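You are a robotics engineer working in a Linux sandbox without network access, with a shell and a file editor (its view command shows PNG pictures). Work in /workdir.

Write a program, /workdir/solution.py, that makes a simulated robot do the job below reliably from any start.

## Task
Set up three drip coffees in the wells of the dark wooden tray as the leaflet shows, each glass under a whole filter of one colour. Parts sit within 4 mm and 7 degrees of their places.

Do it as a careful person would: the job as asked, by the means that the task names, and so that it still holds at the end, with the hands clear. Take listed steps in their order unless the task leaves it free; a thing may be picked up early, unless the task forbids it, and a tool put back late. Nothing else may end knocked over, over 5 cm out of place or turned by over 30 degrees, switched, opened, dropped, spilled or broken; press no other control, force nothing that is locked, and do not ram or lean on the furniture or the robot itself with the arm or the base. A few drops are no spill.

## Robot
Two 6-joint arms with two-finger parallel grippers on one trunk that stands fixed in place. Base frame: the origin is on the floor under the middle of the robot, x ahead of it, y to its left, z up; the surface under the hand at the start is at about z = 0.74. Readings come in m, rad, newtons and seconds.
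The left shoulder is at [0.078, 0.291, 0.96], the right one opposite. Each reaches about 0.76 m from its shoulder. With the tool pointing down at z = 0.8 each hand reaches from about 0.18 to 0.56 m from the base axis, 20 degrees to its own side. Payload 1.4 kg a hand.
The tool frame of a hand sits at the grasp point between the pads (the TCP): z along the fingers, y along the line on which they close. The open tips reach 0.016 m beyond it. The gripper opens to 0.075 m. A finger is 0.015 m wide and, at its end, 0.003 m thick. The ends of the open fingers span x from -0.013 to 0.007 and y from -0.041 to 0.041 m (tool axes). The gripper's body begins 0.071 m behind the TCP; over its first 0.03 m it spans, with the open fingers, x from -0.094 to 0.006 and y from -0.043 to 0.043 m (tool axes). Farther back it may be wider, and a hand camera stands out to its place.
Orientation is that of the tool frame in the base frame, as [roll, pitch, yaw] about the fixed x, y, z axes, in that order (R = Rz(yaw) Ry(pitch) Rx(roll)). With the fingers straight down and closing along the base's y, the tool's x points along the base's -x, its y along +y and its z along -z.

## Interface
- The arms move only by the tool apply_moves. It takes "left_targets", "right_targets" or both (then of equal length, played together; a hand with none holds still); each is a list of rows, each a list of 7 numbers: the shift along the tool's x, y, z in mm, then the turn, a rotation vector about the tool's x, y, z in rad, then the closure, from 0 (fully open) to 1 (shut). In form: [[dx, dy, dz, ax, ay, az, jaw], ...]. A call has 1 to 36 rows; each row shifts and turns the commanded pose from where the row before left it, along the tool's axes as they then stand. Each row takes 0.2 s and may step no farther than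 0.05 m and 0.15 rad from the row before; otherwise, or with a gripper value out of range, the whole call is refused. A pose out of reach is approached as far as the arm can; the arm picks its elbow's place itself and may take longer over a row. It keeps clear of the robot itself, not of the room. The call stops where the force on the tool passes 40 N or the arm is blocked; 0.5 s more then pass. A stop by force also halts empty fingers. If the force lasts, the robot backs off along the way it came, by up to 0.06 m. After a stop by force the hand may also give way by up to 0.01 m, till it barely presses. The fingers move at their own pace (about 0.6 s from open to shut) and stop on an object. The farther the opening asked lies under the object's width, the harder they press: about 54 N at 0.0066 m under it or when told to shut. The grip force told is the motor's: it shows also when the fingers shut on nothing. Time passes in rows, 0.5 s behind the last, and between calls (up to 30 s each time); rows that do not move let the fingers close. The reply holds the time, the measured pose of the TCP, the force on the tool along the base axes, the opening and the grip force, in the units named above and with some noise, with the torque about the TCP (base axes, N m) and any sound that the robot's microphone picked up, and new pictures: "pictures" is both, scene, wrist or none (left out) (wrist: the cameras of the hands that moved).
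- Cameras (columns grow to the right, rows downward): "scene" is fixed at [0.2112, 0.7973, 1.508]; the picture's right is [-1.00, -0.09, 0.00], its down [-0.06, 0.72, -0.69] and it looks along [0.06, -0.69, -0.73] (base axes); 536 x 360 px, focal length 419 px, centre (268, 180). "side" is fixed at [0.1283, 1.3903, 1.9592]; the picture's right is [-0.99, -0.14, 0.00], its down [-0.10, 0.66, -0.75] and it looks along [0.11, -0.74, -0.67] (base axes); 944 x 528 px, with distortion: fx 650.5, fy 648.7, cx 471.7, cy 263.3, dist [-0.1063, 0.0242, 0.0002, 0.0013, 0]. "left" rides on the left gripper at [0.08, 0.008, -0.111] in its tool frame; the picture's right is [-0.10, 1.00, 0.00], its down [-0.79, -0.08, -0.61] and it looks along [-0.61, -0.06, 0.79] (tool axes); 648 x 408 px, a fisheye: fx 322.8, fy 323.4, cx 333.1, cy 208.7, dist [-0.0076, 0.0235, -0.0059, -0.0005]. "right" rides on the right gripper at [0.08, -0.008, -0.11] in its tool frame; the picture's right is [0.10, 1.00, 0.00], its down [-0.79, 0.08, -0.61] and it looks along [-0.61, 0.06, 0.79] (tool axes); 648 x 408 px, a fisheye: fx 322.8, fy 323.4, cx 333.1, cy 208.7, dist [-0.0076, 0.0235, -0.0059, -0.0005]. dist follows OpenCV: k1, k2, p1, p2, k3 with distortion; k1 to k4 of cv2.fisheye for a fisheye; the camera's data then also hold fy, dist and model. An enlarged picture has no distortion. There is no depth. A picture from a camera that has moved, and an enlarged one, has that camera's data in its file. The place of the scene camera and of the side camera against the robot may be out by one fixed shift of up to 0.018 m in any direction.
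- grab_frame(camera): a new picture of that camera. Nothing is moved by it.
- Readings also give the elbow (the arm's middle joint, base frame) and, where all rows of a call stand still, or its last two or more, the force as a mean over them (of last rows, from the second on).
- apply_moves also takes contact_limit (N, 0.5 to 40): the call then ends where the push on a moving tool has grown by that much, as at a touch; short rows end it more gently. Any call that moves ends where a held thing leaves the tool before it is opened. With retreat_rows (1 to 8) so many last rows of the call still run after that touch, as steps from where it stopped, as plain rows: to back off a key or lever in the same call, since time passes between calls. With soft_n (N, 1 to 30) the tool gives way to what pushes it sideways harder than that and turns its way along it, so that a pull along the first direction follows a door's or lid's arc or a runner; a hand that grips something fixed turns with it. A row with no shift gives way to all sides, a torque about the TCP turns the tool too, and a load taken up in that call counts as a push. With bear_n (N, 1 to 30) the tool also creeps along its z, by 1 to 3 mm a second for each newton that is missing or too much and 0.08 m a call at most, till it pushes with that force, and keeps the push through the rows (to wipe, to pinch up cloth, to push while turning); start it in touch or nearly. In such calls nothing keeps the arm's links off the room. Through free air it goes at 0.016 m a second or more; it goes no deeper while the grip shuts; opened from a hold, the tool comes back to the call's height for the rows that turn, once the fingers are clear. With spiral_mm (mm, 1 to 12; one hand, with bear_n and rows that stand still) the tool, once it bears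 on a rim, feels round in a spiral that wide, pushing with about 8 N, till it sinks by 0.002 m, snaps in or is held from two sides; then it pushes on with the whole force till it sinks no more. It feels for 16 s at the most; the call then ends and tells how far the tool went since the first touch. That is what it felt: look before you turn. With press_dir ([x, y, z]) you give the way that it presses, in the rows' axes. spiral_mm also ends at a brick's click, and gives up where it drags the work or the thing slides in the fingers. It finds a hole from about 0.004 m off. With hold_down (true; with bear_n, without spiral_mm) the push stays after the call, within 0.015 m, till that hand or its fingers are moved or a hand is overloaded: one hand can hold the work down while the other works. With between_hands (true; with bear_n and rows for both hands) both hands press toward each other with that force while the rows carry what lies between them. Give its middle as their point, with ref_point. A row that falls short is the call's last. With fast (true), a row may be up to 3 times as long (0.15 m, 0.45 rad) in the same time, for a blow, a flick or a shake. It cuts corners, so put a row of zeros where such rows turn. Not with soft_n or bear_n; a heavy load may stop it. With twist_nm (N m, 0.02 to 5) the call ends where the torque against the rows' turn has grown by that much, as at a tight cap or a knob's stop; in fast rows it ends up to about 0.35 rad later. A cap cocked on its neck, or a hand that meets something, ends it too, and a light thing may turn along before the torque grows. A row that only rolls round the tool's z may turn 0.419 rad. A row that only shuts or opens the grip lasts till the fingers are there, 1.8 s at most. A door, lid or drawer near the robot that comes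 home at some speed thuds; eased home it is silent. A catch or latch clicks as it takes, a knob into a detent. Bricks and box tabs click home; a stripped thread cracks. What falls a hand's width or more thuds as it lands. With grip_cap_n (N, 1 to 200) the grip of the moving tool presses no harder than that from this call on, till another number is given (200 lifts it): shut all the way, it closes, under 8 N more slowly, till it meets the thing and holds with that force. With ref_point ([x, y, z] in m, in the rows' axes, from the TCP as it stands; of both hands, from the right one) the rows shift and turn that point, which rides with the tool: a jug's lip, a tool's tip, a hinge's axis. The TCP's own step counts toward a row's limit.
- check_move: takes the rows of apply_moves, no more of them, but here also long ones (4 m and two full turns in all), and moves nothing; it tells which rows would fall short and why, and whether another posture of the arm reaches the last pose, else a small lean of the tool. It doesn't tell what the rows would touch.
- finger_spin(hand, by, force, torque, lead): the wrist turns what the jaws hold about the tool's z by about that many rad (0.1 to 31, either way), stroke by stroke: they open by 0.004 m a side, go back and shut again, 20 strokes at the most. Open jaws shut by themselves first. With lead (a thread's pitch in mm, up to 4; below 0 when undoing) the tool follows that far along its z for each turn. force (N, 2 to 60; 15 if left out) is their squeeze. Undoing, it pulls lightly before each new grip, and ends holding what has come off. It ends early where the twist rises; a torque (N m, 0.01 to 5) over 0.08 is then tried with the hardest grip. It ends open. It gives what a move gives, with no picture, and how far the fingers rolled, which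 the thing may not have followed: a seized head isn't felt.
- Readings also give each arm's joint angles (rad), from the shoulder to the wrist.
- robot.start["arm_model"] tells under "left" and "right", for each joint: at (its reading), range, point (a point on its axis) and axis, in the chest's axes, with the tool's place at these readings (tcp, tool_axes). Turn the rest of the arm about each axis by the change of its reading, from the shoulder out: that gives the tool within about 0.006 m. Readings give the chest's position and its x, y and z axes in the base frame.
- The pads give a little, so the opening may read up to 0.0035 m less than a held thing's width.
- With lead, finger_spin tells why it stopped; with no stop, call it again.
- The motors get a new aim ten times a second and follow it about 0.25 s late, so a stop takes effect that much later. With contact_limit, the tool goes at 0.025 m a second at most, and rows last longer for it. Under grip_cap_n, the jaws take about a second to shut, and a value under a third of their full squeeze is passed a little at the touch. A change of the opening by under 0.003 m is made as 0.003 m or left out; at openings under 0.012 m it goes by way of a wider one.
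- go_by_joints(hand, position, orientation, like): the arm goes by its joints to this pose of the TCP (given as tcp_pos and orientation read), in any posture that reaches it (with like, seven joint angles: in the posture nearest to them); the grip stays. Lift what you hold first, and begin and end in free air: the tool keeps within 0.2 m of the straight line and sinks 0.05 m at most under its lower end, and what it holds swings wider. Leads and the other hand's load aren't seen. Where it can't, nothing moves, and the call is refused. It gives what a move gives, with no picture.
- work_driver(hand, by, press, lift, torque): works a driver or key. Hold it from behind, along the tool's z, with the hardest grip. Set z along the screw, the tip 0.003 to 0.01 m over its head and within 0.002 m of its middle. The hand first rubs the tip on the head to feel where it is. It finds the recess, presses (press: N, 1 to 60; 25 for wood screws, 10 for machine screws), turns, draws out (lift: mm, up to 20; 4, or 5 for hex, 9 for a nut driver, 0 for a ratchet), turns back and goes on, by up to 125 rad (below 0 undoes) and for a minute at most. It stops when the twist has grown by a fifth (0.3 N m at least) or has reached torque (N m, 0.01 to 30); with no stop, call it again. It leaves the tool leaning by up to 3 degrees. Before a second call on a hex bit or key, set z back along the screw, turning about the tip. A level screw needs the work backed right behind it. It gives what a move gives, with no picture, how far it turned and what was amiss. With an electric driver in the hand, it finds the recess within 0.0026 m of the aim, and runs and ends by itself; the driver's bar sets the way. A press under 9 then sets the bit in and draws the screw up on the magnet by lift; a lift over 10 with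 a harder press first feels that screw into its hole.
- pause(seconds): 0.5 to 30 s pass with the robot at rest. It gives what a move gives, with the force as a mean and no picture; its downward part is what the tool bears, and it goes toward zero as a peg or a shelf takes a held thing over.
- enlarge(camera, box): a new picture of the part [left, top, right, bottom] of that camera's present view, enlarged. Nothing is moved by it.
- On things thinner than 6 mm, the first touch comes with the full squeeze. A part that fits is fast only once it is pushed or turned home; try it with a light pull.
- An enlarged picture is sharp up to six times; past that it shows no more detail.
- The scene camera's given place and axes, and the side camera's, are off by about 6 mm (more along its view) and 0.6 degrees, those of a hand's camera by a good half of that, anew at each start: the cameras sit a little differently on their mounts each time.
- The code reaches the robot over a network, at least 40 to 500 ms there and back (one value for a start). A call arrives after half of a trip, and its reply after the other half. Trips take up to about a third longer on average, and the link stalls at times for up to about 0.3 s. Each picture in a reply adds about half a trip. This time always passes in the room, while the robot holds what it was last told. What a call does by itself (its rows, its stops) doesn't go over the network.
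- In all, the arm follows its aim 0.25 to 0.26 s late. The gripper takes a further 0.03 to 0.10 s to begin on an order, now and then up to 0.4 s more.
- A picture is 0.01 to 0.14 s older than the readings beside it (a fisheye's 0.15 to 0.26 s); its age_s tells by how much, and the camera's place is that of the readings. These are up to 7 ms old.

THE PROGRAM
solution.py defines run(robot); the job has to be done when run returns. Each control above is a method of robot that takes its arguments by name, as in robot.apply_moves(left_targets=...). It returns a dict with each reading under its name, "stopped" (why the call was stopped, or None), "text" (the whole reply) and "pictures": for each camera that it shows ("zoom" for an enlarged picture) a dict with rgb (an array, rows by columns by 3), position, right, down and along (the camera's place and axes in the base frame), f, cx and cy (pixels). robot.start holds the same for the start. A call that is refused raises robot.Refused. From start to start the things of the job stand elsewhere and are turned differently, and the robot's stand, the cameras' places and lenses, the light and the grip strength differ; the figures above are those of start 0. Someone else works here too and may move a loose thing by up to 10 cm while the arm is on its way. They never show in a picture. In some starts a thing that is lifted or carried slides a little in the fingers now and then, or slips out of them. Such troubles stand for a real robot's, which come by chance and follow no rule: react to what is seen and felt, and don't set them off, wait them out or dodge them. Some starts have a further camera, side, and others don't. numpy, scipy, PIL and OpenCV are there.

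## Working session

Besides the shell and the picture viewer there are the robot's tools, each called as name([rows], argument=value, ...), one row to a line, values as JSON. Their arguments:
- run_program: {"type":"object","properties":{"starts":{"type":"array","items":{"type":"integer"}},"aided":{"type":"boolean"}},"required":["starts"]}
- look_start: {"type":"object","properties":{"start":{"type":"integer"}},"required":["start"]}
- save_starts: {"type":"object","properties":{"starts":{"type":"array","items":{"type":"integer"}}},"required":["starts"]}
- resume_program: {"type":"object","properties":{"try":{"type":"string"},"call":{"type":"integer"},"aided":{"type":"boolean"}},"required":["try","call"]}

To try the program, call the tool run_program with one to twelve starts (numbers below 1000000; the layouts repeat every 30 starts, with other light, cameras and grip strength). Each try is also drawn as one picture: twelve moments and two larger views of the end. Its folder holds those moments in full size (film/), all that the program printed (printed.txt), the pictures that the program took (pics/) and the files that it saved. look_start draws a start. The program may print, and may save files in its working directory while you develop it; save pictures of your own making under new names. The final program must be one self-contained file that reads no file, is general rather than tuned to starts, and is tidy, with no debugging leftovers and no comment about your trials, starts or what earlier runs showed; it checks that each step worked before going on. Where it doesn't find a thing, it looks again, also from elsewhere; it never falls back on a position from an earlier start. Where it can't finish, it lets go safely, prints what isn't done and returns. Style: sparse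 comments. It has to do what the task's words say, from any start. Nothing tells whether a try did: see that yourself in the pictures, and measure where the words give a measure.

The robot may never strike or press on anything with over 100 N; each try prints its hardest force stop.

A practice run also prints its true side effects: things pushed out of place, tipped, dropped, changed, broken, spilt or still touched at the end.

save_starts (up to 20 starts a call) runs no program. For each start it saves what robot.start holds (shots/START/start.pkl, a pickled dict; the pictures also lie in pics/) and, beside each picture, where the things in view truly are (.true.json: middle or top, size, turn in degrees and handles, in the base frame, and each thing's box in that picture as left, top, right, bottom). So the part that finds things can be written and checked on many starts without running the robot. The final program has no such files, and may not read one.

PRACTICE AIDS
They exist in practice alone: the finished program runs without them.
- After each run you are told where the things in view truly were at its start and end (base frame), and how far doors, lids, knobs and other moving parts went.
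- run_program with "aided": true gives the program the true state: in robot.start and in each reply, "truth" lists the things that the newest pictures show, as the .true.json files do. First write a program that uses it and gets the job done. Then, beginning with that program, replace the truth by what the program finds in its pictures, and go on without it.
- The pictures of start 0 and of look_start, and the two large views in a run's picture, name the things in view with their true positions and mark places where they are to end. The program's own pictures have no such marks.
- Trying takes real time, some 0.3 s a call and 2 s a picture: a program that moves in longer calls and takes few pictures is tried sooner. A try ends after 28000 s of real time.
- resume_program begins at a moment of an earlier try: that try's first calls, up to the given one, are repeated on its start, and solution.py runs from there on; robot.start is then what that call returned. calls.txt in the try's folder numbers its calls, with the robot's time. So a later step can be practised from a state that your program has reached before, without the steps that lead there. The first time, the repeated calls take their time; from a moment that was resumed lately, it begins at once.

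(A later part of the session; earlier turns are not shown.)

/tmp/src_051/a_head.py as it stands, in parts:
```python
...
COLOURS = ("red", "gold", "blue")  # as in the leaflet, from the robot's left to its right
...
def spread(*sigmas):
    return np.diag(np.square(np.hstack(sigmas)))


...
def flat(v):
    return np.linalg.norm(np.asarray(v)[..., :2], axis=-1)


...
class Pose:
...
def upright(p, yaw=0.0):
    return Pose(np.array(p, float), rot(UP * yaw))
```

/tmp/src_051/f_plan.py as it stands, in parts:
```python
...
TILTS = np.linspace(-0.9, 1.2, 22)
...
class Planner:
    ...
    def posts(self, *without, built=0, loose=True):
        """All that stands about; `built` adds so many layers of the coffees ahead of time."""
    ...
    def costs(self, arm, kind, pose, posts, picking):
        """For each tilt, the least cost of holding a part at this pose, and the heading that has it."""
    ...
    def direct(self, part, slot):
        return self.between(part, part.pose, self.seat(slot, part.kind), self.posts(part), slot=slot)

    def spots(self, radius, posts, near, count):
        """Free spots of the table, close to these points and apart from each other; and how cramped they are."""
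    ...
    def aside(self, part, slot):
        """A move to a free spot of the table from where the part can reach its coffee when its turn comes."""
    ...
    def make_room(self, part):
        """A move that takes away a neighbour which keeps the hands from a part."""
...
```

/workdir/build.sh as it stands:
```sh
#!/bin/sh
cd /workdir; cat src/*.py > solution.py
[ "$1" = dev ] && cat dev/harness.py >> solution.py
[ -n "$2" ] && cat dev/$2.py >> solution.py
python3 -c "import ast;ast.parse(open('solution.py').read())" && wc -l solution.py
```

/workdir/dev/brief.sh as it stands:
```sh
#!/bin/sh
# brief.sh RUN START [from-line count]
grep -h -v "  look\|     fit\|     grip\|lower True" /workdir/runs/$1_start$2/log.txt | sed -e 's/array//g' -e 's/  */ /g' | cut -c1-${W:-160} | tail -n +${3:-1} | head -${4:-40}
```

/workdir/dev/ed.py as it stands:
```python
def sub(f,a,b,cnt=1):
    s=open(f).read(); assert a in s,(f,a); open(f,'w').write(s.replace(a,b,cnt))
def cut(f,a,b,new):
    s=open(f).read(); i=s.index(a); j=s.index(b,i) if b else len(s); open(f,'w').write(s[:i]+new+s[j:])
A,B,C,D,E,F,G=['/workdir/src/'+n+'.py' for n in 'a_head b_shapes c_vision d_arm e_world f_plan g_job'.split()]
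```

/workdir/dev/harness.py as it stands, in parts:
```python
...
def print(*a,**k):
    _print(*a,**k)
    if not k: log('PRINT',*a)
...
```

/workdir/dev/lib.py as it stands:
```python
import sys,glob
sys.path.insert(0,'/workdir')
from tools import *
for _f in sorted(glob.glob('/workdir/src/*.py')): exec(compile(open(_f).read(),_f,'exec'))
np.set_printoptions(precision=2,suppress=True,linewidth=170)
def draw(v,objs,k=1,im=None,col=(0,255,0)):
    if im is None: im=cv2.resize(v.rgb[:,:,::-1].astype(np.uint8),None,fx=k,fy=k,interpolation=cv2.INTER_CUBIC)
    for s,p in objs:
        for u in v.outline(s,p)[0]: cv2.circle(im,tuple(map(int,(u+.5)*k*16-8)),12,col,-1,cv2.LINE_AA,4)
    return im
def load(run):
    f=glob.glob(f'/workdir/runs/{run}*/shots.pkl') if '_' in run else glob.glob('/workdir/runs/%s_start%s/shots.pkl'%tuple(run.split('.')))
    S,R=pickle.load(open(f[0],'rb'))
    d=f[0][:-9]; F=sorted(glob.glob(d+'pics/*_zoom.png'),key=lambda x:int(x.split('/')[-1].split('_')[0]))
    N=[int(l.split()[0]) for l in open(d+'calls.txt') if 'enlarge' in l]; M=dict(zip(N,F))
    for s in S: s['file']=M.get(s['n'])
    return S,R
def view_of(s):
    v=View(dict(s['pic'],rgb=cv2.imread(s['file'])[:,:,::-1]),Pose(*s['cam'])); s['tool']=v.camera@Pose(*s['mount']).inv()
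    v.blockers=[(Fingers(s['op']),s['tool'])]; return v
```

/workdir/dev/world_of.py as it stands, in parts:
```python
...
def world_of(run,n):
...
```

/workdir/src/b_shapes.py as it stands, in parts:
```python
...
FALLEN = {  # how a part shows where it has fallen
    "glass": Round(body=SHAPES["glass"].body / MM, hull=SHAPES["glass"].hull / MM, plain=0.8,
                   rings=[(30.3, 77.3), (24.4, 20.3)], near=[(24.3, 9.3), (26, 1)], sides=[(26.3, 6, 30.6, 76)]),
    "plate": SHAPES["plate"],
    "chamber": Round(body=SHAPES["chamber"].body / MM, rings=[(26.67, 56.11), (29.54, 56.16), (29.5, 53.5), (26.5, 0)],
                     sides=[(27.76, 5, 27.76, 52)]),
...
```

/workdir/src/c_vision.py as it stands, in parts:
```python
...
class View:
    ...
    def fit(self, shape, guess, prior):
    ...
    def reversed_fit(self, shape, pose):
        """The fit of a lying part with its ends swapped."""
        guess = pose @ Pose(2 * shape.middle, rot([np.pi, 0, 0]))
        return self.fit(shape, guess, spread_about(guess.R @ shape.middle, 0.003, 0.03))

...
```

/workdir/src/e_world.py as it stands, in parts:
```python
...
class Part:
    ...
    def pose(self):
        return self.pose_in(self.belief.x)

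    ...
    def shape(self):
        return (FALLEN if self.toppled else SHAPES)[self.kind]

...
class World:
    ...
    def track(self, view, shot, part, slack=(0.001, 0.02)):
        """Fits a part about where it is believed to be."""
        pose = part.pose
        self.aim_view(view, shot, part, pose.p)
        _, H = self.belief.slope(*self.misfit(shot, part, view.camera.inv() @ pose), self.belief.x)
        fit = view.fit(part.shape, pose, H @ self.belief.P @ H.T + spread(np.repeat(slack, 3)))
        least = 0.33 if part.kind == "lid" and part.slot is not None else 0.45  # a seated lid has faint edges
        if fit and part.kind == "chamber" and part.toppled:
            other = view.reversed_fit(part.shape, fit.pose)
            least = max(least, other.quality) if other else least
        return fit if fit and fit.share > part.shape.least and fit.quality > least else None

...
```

```bash
cd /workdir && W=190 sh dev/brief.sh 053 1311 18 90; cat dev/world_of.py
```

```text
 246 308 PICK gold plate left tilt 0.5 cost 0.5 slot 1 spot None
 267 331 picked True open 64.4
 290 356 placed gold plate truth (([415.0, -19.0, 823.0]), 0) true rel [ 0.0 -1.0 72.0] est rel [-0.2 -0.3 72.0]
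 290 356 PICK blue plate left tilt 0.5 cost 0.6 slot 2 spot None
 308 376 picked True open 64.7
 334 405 placed blue plate truth (([ 397.0, -131.0, 823.0]), 0) true rel [-1.0 1.0 72.0] est rel [-0.9 0.6 72.1]
 334 405 PICK gold chamber right tilt -0.6 cost 0.0 slot 1 spot None
 358 441 picked True open 56.4
 358 441 DROP gold chamber [ 390.0 -445.0 740.0] -0.3 1
 374 468 PRINT Trouble: dropped on purpose
 374 468 RECOVER
 388 493 HUNT gold chamber
 392 501 TOPPLED? gold chamber [ 369.2 -436.7 765.3] az 166 lean 88 merit 0.75 true (([ 369.0, -437.0]), 88)
 398 515 hunted 10 ('gold chamber', np.True_, ([ 395.7, -443.4, 766.3]))
 398 515 PICK blue chamber left tilt 1.0 cost 0.2 slot 2 spot None
 422 549 picked True open 57.8
 422 549 DROP blue chamber [480.0 245.0 740.0] 0.6 -1
 438 577 PRINT Trouble: dropped on purpose
 438 577 RECOVER
 453 609 HUNT blue chamber
 456 612 TOPPLED? blue chamber [490.8 268.7 763.7] az 40 lean 88 merit 0.73 true (([493.0, 267.0]), 88)
 462 625 hunted 9 ('blue chamber', np.True_, ([469.3, 250.5, 764.0]))
 462 625 PICK red chamber right tilt -0.2 cost 1.1 slot 0 spot None
 486 654 picked True open 57.1
 486 654 DROP red chamber [ 330.0 -280.0 740.0] -0.9 1
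 501 676 PRINT Trouble: dropped on purpose
 501 676 RECOVER
 515 702 HUNT red chamber
 519 712 TOPPLED? red chamber [ 312.2 -265.8 765.6] az 128 lean 88 merit 0.89 true (([ 314.0, -267.0]), 88)
 525 725 hunted 10 ('red chamber', np.True_, ([ 329.2, -287.2, 764.9]))
 525 725 PICK gold chamber right tilt -0.5 cost 5.4 slot None spot [ 0.3 -0.1 0.7]
 536 745 picked False open 74.9
 536 745 HUNT gold chamber
 539 750 TOPPLED? gold chamber [ 368.8 -436.6 766.8] az 166 lean 88 merit 0.75 true (([ 369.0, -437.0]), 88)
 545 762 hunted 9 ('gold chamber', np.True_, ([ 395.7, -443.3, 766.3]))
 545 762 PICK red chamber right tilt -0.5 cost 4.6 slot None spot [ 0.3 -0.1 0.7]
 556 784 picked False open 74.9
 556 784 HUNT red chamber
 559 790 TOPPLED? red chamber [ 311.3 -265.1 767.2] az 129 lean 85 merit 0.85 true (([ 314.0, -267.0]), 88)
 565 803 hunted 9 ('red chamber', np.True_, ([ 329.2, -287.3, 765.1]))
 565 803 PICK red chamber left tilt -0.5 cost 6.0 slot None spot [0.3 0.2 0.7]
 578 833 picked False open 74.9
 578 833 HUNT red chamber
 583 847 TOPPLED? red chamber [ 311.7 -265.3 766.1] az 128 lean 87 merit 0.82 true (([ 314.0, -267.0]), 88)
 589 860 hunted 11 ('red chamber', np.True_, ([ 329.1, -287.3, 765.0]))
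 589 860 PICK red chamber right tilt -0.5 cost 6.5 slot None spot [ 0.3 -0.1 0.7]
 614 893 picked True open 57.1
 651 928 lower False 25 off [-2.5 -3.3 2.8] turn [-1.1 0.8 0.1] spare 110 F [-2.0 -0.5 8.0]
 655 934 placed red chamber truth (([ 272.0, -119.0, 740.0]), 1) 
 655 934 PICK red chamber left tilt 0.3 cost 0.0 slot 0 spot None
 682 972 picked True open 57.8
 705 996 placed red chamber truth (([432.0, 95.0, 831.0]), 0) true rel [-1.0 0.0 8.0] est rel [-0.0 0.2 7.6]
 705 996 PICK gold chamber right tilt -0.5 cost 5.7 slot None spot [ 0.3 -0.3 0.7]
 717 1019 picked False open 74.9
 717 1019 HUNT gold chamber
 720 1024 TOPPLED? gold chamber [ 368.7 -436.4 766.5] az 166 lean 88 merit 0.75 true (([ 369.0, -437.0]), 88)
 726 1036 hunted 9 ('gold chamber', np.True_, ([ 395.3, -443.2, 766.7]))
 726 1036 PICK gold chamber right tilt -0.5 cost 7.1 slot None spot [ 0.3 -0.3 0.7]
 737 1054 picked False open 74.9
 737 1054 HUNT gold chamber
 740 1059 TOPPLED? gold chamber [ 368.8 -436.4 765.8] az 166 lean 88 merit 0.75 true (([ 369.0, -437.0]), 88)
 746 1071 hunted 9 ('gold chamber', np.True_, ([ 395.4, -443.1, 766.6]))
 746 1071 PICK gold chamber right tilt -0.5 cost 8.6 slot None spot [ 0.3 -0.3 0.7]
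 757 1089 picked False open 74.9
 757 1089 HUNT gold chamber
 760 1095 TOPPLED? gold chamber [ 368.8 -436.4 766.4] az 166 lean 88 merit 0.75 true (([ 369.0, -437.0]), 88)
 766 1108 hunted 9 ('gold chamber', np.True_, ([ 395.5, -443.2, 766.3]))
 766 1108 PICK gold chamber right tilt -0.5 cost 10.1 slot None spot [ 0.3 -0.3 0.7]
 777 1126 picked False open 74.9
 777 1126 HUNT gold chamber
 780 1131 TOPPLED? gold chamber [ 368.9 -436.4 765.7] az 166 lean 88 merit 0.75 true (([ 369.0, -437.0]), 88)
 786 1144 hunted 9 ('gold chamber', np.True_, ([ 395.6, -443.2, 766.5]))
 786 1144 PICK gold chamber right tilt -0.5 cost 11.6 slot None spot [ 0.3 -0.3 0.7]
 797 1161 picked False open 74.9
 797 1161 HUNT gold chamber
 800 1166 TOPPLED? gold chamber [ 368.8 -436.3 766.5] az 166 lean 88 merit 0.75 true (([ 369.0, -437.0]), 88)
 806 1179 hunted 9 ('gold chamber', np.True_, ([ 395.6, -443.1, 766.5]))
 806 1179 PICK gold chamber right tilt -0.5 cost 13.1 slot None spot [ 0.3 -0.3 0.7]
 817 1197 picked False open 74.9
 817 1197 HUNT gold chamber
 820 1202 TOPPLED? gold chamber [ 368.8 -436.3 766.6] az 166 lean 88 merit 0.75 true (([ 369.0, -437.0]), 88)
 826 1215 hunted 9 ('gold chamber', np.True_, ([ 395.6, -443.2, 766.6]))
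 826 1215 PICK gold chamber right tilt -0.5 cost 14.6 slot None spot [ 0.3 -0.3 0.7]
 837 1233 picked False open 74.9
 837 1233 HUNT gold chamber
 840 1238 TOPPLED? gold chamber [ 369.0 -436.5 765.9] az 166 lean 88 merit 0.75 true (([ 369.0, -437.0]), 88)
 846 1251 hunted 9 ('gold chamber', np.True_, ([ 395.7, -443.2, 766.5]))
 846 1251 PICK gold chamber right tilt -0.5 cost 16.1 slot None spot [ 0.3 -0.3 0.7]
 857 1269 picked False open 74.9
 857 1269 HUNT blue chamber
from lib import *
class Rob: pass
def world_of(run,n):
    S,_=load(run); s=[s for s in S if s['n']<=n][-1]
    r=Rob(); r.start=start(int(run.split('.')[1])%30); b=Belief(); arms=[Arm(r,k,b) for k in('left','right')]; W=World(b)
    def fill(s):
        for p in W.standing(): p.standing=False
        for k,c,p,R,conf,slot in s['parts']:
            q=[q for q in [W.tray]+W.parts if not q.standing and (q.kind,q.colour)==(k,c)][0]
            q.put(p,.001,azimuth(R[:,0])); q.slot=slot; q.merit=1
            if R[2,2]<.9999: q.slant=levelled(R[:,2]).T
    fill([t for t in S if len(t['parts'])==16][-1] if 0 else [t for t in S if len(t['parts'])==16 and t['n']>=50][0]); P=Planner(W,arms); fill(s)
    for q in W.parts:
        if q.standing and q.slot is not None: P.stacks[q.slot].append(q)
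    return W,P,arms
```

View /workdir/runs/053_start1311/film.png

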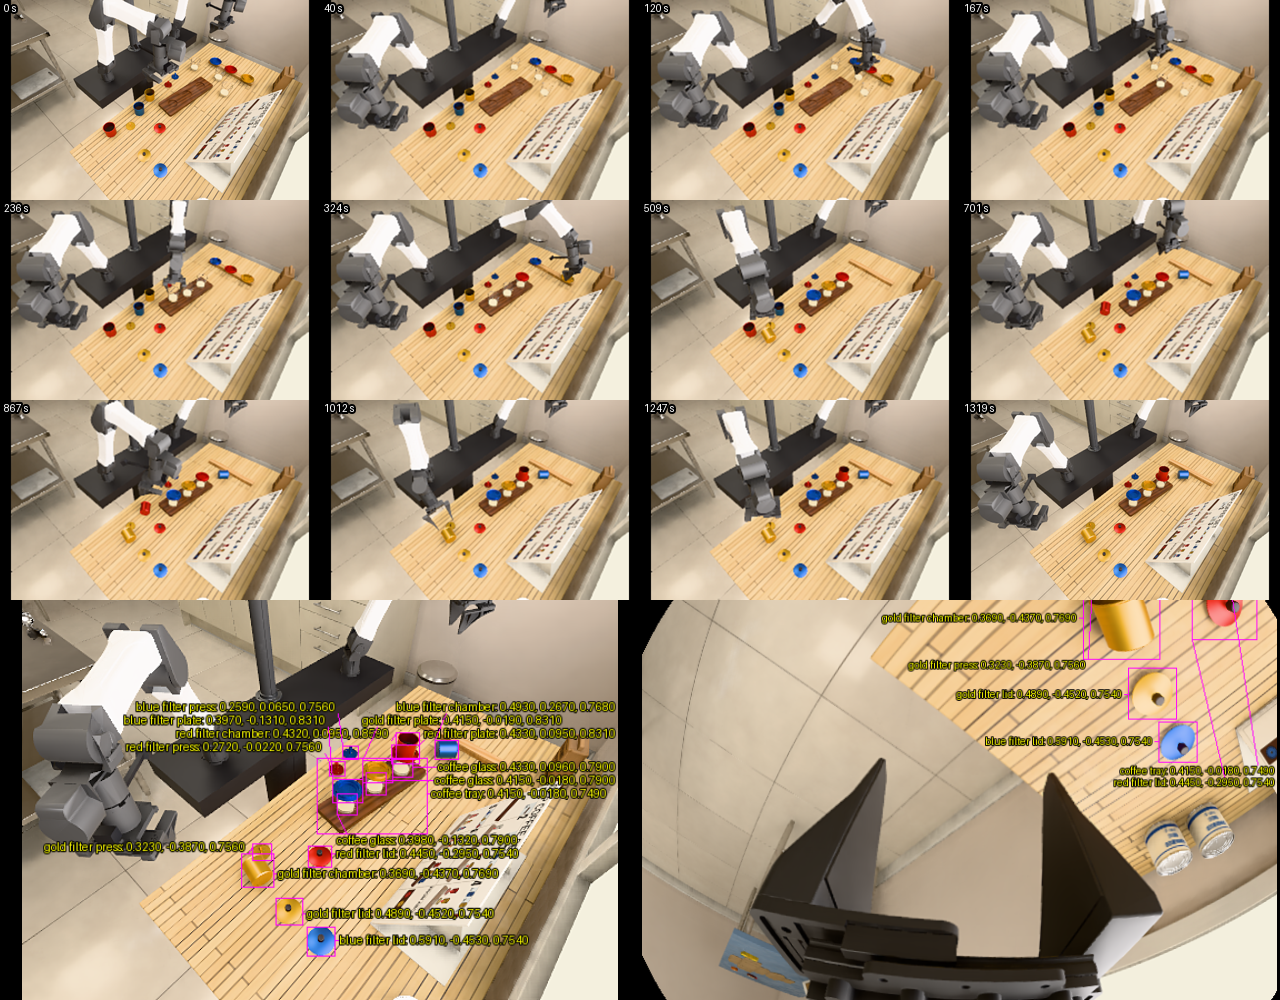

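```bash
cd /workdir && awk '$1>=525 && $1<=580' runs/053_start1311/log.txt | cut -c1-150 | head -70; awk '$1>=857' runs/053_start1311/log.txt | cut -c1-150 | head -30; cat dev/lib.py | head -60; cat dev/t_flip.py
```

```text
 525   725      fit rch q0.80 s1.00 d[-0.6  0.0 -0.9] lean86.4
 525   725      fit bpl q0.87 s0.52 d[-0.5  0.7 -1.2] lean1.2
 525   725      fit gpr q0.78 s1.00 d[ 0.1 -0.6  0.9] lean1.5
 525   725      fit gch q0.74 s1.00 d[ 0.7 -0.6 -1.6] lean88.2
 525   725      fit rli q0.94 s0.81 d[ 0.5  0.3 -0.9] lean0.9
 525   725      fit gpl q0.73 s0.70 d[-0.2  0.3  0.2] lean1.0
 525   725      fit gli q0.76 s1.00 d[ 0.7 -0.5 -1.4] lean0.6
 525   725      fit rpr q0.81 s1.00 d[-0.0  1.2 -1.6] lean1.4
 525   725      fit cgl q0.81 s0.26 d[-0.2 -0.6  0.7] lean0.5
 525   725      fit wtr q0.85 s0.40 d[-0.1 -1.0  0.4] lean0.5
 525   725      fit bli q0.90 s1.00 d[ 1.2 -0.5 -1.7] lean0.4
 525   725      fit rpl q0.76 s0.38 d[ 0.4 -0.2  1.9] lean3.1
 525   725      fit bpr q0.74 s0.45 d[-0.3  1.4 -0.8] lean3.0
 525   725   look 102 r f359 rch bpl gpr gch rli gpl gli rpr cgl wtr bli rpl bpr
 525   725  hunted 10 ('red chamber', np.True_, array([ 329.2, -287.2,  764.9]))
 525   725 PICK gold chamber right tilt -0.5 cost 5.4 slot None spot [ 0.3 -0.1  0.7]
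 529   738      fit gpr q0.78 s0.59 d[-0.8 -3.8 -3.5] lean1.5
 529   738      fit gch q0.84 s1.00 d[ 1.1 -0.6 -0.9] lean88.0
 529   738      fit rli q0.86 s0.77 d[ 2.1 -0.4 -0.8] lean0.2
 529   738      fit bli q0.77 s0.72 d[ 8.1 -1.3 -1.5] lean0.9
 529   738   look 103 r f359 gpr gch rli bli
 532   741      fit gpr q0.69 s0.27 d[-1.7  0.5  0.2] lean0.5
 532   741      fit gch q0.85 s1.00 d[ 1.5  0.1 -0.5] lean88.1
 532   741   look 104 r f786 gpr gch
 535   744      fit gpr q0.65 s0.42 d[ 0.8 -0.2 -1.6] lean1.0
 535   744      fit gch None
 535   744   look 105 r f774 gpr
 536   745  picked False open 74.9
 536   745 HUNT gold chamber
 539   750      fit rch q0.76 s0.92 d[-0.2  1.2 -3.5] lean88.0
 539   750      fit gpr q0.75 s1.00 d[-0.7 -0.1  0.8] lean1.5
 539   750      fit rli q0.92 s1.00 d[-0.1  0.3 -2.0] lean0.3
 539   750      fit gli q0.69 s1.00 d[0.0 0.0 0.2] lean0.7
 539   750      fit bli q0.92 s1.00 d[ 1.6 -0.0 -2.2] lean0.3
 539   750   look 106 r f359 rch gpr rli gli bli
 539   750  TOPPLED? gold chamber [ 368.8 -436.6  766.8] az 166 lean 88 merit 0.75 true (array([ 369.0, -437.0]), 88)
 542   758      fit rch q0.89 s0.47 d[0.2 0.4 0.4] lean88.1
 542   758      fit gch q0.76 s1.00 d[-0.1  0.1 -0.3] lean88.1
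 542   758      fit gpr q0.74 s1.00 d[-0.2  0.1  2.1] lean1.4
 542   758      fit rli q0.91 s1.00 d[-0.0  0.2 -0.4] lean0.2
 542   758      fit gli q0.75 s1.00 d[ 0.2 -0.1 -0.6] lean0.7
 542   758      fit bli q0.95 s0.43 d[ 0.1  0.0 -0.2] lean0.2
 542   758   look 107 r f359 rch gch gpr rli gli bli
 545   762      fit gch q0.75 s1.00 d[ 0.4  0.2 -0.6] lean88.1
 545   762      fit gpr q0.78 s1.00 d[-0.1 -0.4 -0.3] lean0.9
 545   762      fit rch q0.78 s0.89 d[0.1 0.2 0.1] lean87.8
 545   762      fit gli q0.68 s1.00 d[ 0.1 -0.0  0.4] lean0.9
 545   762      fit rli q0.93 s1.00 d[ 0.4  0.3 -1.6] lean0.3
 545   762      fit bli q0.92 s1.00 d[ 1.4  0.1 -1.6] lean0.2
 545   762      fit wtr q0.85 s0.16 d[-0.8 -0.5  1.5] lean0.6
 545   762   look 108 r f359 gch gpr rch gli rli bli wtr
 545   762  hunted 9 ('gold chamber', np.True_, array([ 395.7, -443.3,  766.3]))
 545   762 PICK red chamber right tilt -0.5 cost 4.6 slot None spot [ 0.3 -0.1  0.7]
 549   776      fit rch q0.91 s1.00 d[-0.8  3.1 -0.7] lean87.4
 549   776      fit gpr q0.78 s1.00 d[-1.4  4.2 -2.0] lean1.1
 549   776      fit rli q0.87 s1.00 d[ 1.1 -0.3 -1.9] lean0.8
 549   776      fit gch q0.78 s0.96 d[ 0.1 -0.9  1.4] lean88.5
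 549   776      fit gli q0.60 s0.65 d[ 2.1 -3.5 -1.6] lean4.3
 549   776      fit bli q0.77 s1.00 d[ 6.7 -5.4 -0.4] lean1.2
 549   776   look 109 r f359 rch gpr rli gch gli bli
 552   779      fit rch q0.86 s1.00 d[-1.4 -0.1  0.5] lean88.1
 552   779      fit gpr q0.80 s0.66 d[-2.2  2.1  0.4] lean0.5
 552   779      fit rli q0.75 s0.65 d[ 4.2 -3.6 -1.4] lean0.6
 552   779      fit gch q0.78 s0.89 d[-0.1 -0.2 -0.3] lean88.1
 552   779      fit bli q0.64 s1.00 d[ 4.8 -4.7 -0.8] lean0.8
 552   779   look 110 r f794 rch gpr rli gch bli
 555   782      fit rch None
 555   782      fit gpr q0.71 s0.76 d[-1.2  3.0  0.5] lean0.3
 555   782      fit rli q0.75 s0.52 d[ 1.8 -1.2 -0.4] lean0.5
 555   782      fit gch None
 857  1269  picked False open 74.9
 857  1269 HUNT blue chamber
 861  1281      fit rch q0.88 s0.88 d[ 0.1  0.4 -1.0] lean0.7
 861  1281      fit rpl q0.76 s0.58 d[ 0.2 -0.3 -0.1] lean0.8
 861  1281      fit gpl q0.72 s0.25 d[-0.4 -0.6 -0.2] lean1.3
 861  1281      fit wtr q0.85 s0.33 d[-0.2  0.3  0.2] lean0.2
 861  1281   look 181 l f359 rch rpl gpl wtr
 861  1281  TOPPLED? blue chamber [491.5 269.0 764.2] az 40 lean 88 merit 0.75 true (array([493.0, 267.0]), 88)
 864  1289      fit rch q0.90 s0.88 d[ 0.4  0.3 -0.9] lean0.3
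 864  1289      fit bch q0.71 s1.00 d[-0.5 -0.2 -0.5] lean88.5
 864  1289      fit rpl q0.77 s0.59 d[-0.4  1.4  1.4] lean0.6
 864  1289      fit cgl q0.75 s0.40 d[-0.8  1.9  2.9] lean0.1
 864  1289      fit gpl q0.71 s0.64 d[-0.4  1.6  1.8] lean0.9
 864  1289      fit wtr q0.84 s0.36 d[0.2 0.4 0.4] lean0.0
 864  1289   look 182 l f359 rch bch rpl cgl gpl wtr
 867  1294      fit rch q0.85 s0.73 d[-1.2 -0.6 -1.0] lean1.3
 867  1294      fit rpl q0.78 s0.54 d[ 0.6 -0.6 -1.0] lean0.3
 867  1294      fit bch q0.75 s1.00 d[ 0.6  1.2 -0.3] lean87.7
 867  1294      fit wtr q0.80 s0.28 d[-0.3 -0.2 -1.4] lean0.3
 867  1294   look 183 l f359 rch rpl bch wtr
 867  1294  hunted 10 ('blue chamber', np.True_, array([469.3, 251.0, 764.1]))
 867  1294 HUNT blue chamber
 870  1299      fit rch q0.88 s0.89 d[ 1.0  0.5 -0.4] lean0.5
 870  1299      fit rpl q0.76 s0.58 d[-0.1  0.2  0.5] lean1.0
 870  1299      fit wtr q0.84 s0.32 d[-0.4  0.2  0.6] lean0.3
 870  1299   look 184 l f359 rch rpl wtr
 870  1299  TOPPLED? blue chamber [491.4 269.1 763.6] az 40 lean 88 merit 0.74 true (array([493.0, 267.0]), 88)
 873  1307      fit rch q0.89 s0.88 d[-0.8  0.0 -0.7] lean0.3
 873  1307      fit bch q0.72 s1.00 d[-0.6 -0.5 -0.0] lean88.5
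 873  1307      fit rpl q0.76 s0.59 d[-0.4  0.7  0.8] lean0.6
import sys,glob
sys.path.insert(0,'/workdir')
from tools import *
for _f in sorted(glob.glob('/workdir/src/*.py')): exec(compile(open(_f).read(),_f,'exec'))
np.set_printoptions(precision=2,suppress=True,linewidth=170)
def draw(v,objs,k=1,im=None,col=(0,255,0)):
    if im is None: im=cv2.resize(v.rgb[:,:,::-1].astype(np.uint8),None,fx=k,fy=k,interpolation=cv2.INTER_CUBIC)
    for s,p in objs:
        for u in v.outline(s,p)[0]: cv2.circle(im,tuple(map(int,(u+.5)*k*16-8)),12,col,-1,cv2.LINE_AA,4)
    return im
def load(run):
    f=glob.glob(f'/workdir/runs/{run}*/shots.pkl') if '_' in run else glob.glob('/workdir/runs/%s_start%s/shots.pkl'%tuple(run.split('.')))
    S,R=pickle.load(open(f[0],'rb'))
    d=f[0][:-9]; F=sorted(glob.glob(d+'pics/*_zoom.png'),key=lambda x:int(x.split('/')[-1].split('_')[0]))
    N=[int(l.split()[0]) for l in open(d+'calls.txt') if 'enlarge' in l]; M=dict(zip(N,F))
    for s in S: s['file']=M.get(s['n'])
    return S,R
def view_of(s):
    v=View(dict(s['pic'],rgb=cv2.imread(s['file'])[:,:,::-1]),Pose(*s['cam'])); s['tool']=v.camera@Pose(*s['mount']).inv()
    v.blockers=[(Fingers(s['op']),s['tool'])]; return v
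from lib import *
import multiprocessing as mp
cv2.setNumThreads(1)
body=(SHAPES['chamber'].body/MM).tolist()
V={'std':SHAPES['chamber'],
 'fl':Round(body=body,rings=[(26.67,56.11),(29.54,56.16),(27.79,2.13),(29.5,53.5)],sides=[(27.76,5,27.76,52)]),
 'fl2':Round(body=body,rings=[(26.67,56.11),(29.54,56.16),(27.6,1.0),(29.5,53.5)],sides=[(27.76,5,27.76,52)]),
 'fl3':Round(body=body,rings=[(26.67,56.11),(29.54,56.16),(26.5,0),(29.5,53.5)],sides=[(27.76,5,27.76,52)]),
}
def one(run):
    S,_=load(run); out=[]
    for i,s in enumerate(S):
        for t in s['truth']:
            if 'chamber' in t['name'] and 85<t['tilt']<92 and t['centre'][2]<.772 and not s['load'] and s['file']:
                v=view_of(s); c=np.array(t['centre']); col=t['name'].split()[0]
                if np.linalg.norm(c-v.camera.p)>.42 or not v.framed(c): continue
                v.blockers+=[(Stand,upright([0,0,0]))]+[(SHAPES[q[0]],Pose(q[2],q[3])) for q in s['parts'] if q[0]!='tray' and (q[0],q[1])!=('chamber',col) and flat(q[2]-c)<.2]
                row=[]
                for sh in V.values():
                    best=None
                    for az in np.radians(t['yaw']+np.array([92,-88])):
                        R=rot(np.array([-np.sin(az),np.cos(az),0])*1.535)
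                        f=v.fit(sh,Pose(c-R@sh.middle,R),spread_about(R@sh.middle,.004,np.array([.02,.02,.05])))
                        row.append((f.quality,f.share) if f else (0,0))
                if min(r[1] for r in row)>.5: out.append((run,i,col,t['yaw'],v.f>600,[r[0] for r in row]))
    return out
if __name__=='__main__':
    with mp.Pool(2) as P: R=sum(P.map(one,sys.argv[1:]),[])
    import collections; G=collections.defaultdict(list)
    for run,i,col,yaw,near,q in R: G[run,col,near].append(q)
    for k,q in G.items():
        q=np.array(q).reshape(len(q),-1,2); d=q[...,0]-q[...,1]; sg=np.sign(np.median(d)); d*=sg
        print(*k,len(q),'%+d'%sg,'q',q.max(2).mean(0),'diff',d.mean(0),'min',d.min(0))
```

```bash
cd /workdir/dev && cat > t_one.py <<'E'
from lib import *
S,_=load('053.1311'); ims=[]
for i,col in ((104,'gold'),(105,'gold'),(111,'red')):
    s=S[i]; v=view_of(s); q=[p for p in s['parts'] if p[:2]==('chamber',col)][0]; pose=Pose(q[2],q[3]); sh=FALLEN['chamber']
    f=v.fit(sh,pose,spread([.002]*3,[.03]*3)); r=v.reversed_fit(sh,f.pose)
    print(i,f.quality,f.share,r and (r.quality,r.share))
    im=draw(v,[(sh,f.pose)]); 
    if r: im=draw(v,[(sh,r.pose)],im=im,col=(255,0,255))
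    ims.append(cv2.resize(im,(500,int(500*im.shape[0]/im.shape[1]))))
h=max(i.shape[0] for i in ims); cv2.imwrite('/workdir/v/one.png',np.hstack([np.pad(i,((0,h-i.shape[0]),(0,0),(0,0))) for i in ims]))
E
python3 t_one.py
```

```text
104 0.8519363200162068 1.0 (np.float64(0.47163196000714797), np.float64(1.0))
105 0.8767038499717283 1.0 (np.float64(0.9870163276925671), np.float64(1.0))
111 0.8866184305529285 1.0 (np.float64(0.36083336973587066), np.float64(1.0))
```

View /workdir/v/one.png

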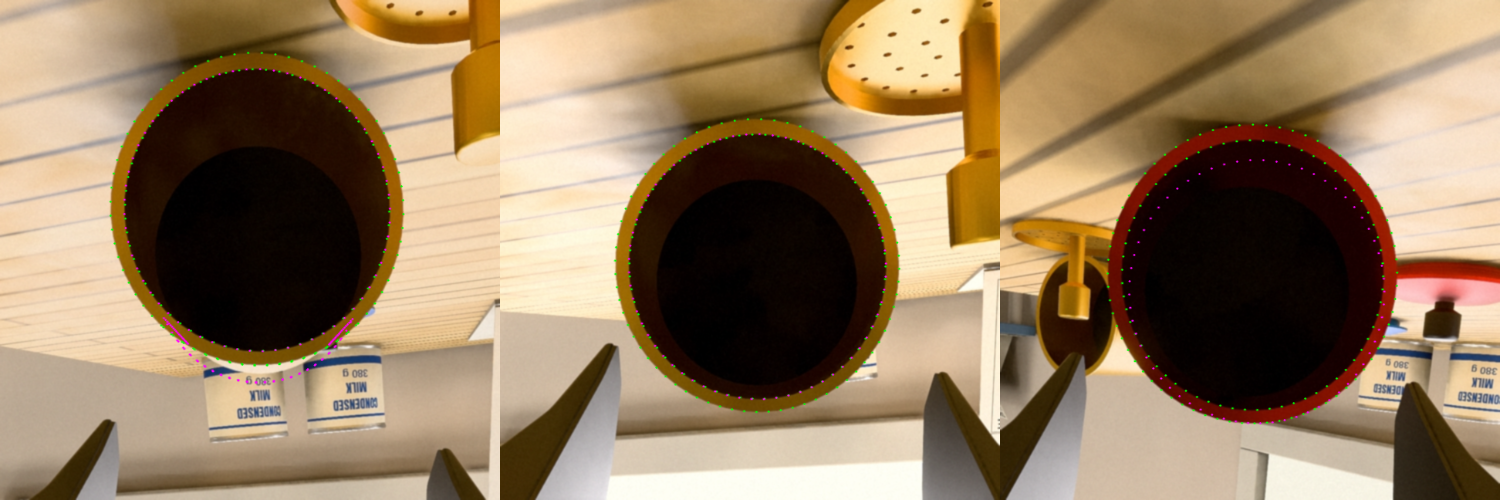

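```bash
cd /workdir/dev && python3 - <<'E'
from ed import *
sub(E,'if fit and part.kind == "chamber" and part.toppled:','if fit and part.kind == "chamber" and part.toppled and not part.sure:')
E
cat > t_nomove.py <<'E'
from world_of import *
W,P,arms=world_of(sys.argv[1],int(sys.argv[2]))
part=[p for p in W.parts if p.kind=='chamber' and p.colour==sys.argv[3]][0]
print(part.pose.p,part.pose.R[:,2],[ (str(p),p.pose.p) for p in W.parts if p.standing and flat(p.pose.p-part.pose.p)<.2])
print('tilts',TILTS)
for a in arms:
    print(a.name,'pick',P.costs(a,'chamber',part.pose,P.posts(part),True)[0])
    print(a.name,'free',P.costs(a,'chamber',part.pose,P.posts(part)[:1]+5,True)[0])
slot=COLOURS.index(part.colour)
print(P.direct(part,slot).cost,P.aside(part,slot).cost,P.make_room(part).cost)
for spot,c in P.spots(.03,P.posts(),[part.pose.p],6): print(spot,c,[P.costs(a,'chamber',upright(spot),P.posts(part),False)[0] for a in arms][part.pose.p[1]<0])
E
python3 t_nomove.py 053.1311 867 blue; grep -n "HUNT red chamber" ../runs/052_start1301/log.txt | tail -3
```

```text
[0.47 0.25 0.76] [0.76 0.65 0.04] [('clear glass', array([0.43, 0.1 , 0.75])), ('red plate', array([0.43, 0.1 , 0.82])), ('red chamber', array([0.43, 0.1 , 0.83])), ('blue chamber', array([0.47, 0.25, 0.76]))]
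tilts [-0.9 -0.8 -0.7 -0.6 -0.5 -0.4 -0.3 -0.2 -0.1  0.   0.1  0.2  0.3  0.4  0.5  0.6  0.7  0.8  0.9  1.   1.1  1.2]
left pick [ inf  inf  inf  inf  inf  inf  inf  inf  inf  inf  inf  inf  inf  inf  inf  inf  inf  inf  inf  inf  inf 4.51]
left free [ inf  inf  inf  inf  inf  inf  inf  inf  inf  inf  inf  inf  inf  inf  inf  inf  inf  inf  inf  inf  inf 1.96]
right pick [inf inf inf inf inf inf inf inf inf inf inf inf inf inf inf inf inf inf inf inf inf inf]
right free [inf inf inf inf inf inf inf inf inf inf inf inf inf inf inf inf inf inf inf inf inf inf]
inf inf inf
581: 499   730 HUNT red chamber
804: 684  1013 HUNT red chamber
840: 694  1040 HUNT red chamberTraceback (most recent call last):
  File "/workdir/dev/t_nomove.py", line 11, in <module>
    for spot,c in P.spots(.03,P.posts(),[part.pose.p],6): print(spot,c,[P.costs(a,'chamber',upright(spot),P.posts(part),False)[0] for a in arms][part.pose.p[1]<0])
                                                                       ~~~~~~~~~~~~~~~~~~~~~~~~~~~~~~~~~~~~~~~~~~~~~~~~~~~~~~~~~~~~~~~~~~~~~~~~~^^^^^^^^^^^^^^^^^^
TypeError: list indices must be integers or slices, not numpy.bool
```

```bash
cd /workdir && ./build.sh dev
```

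```text
1910 solution.py
```

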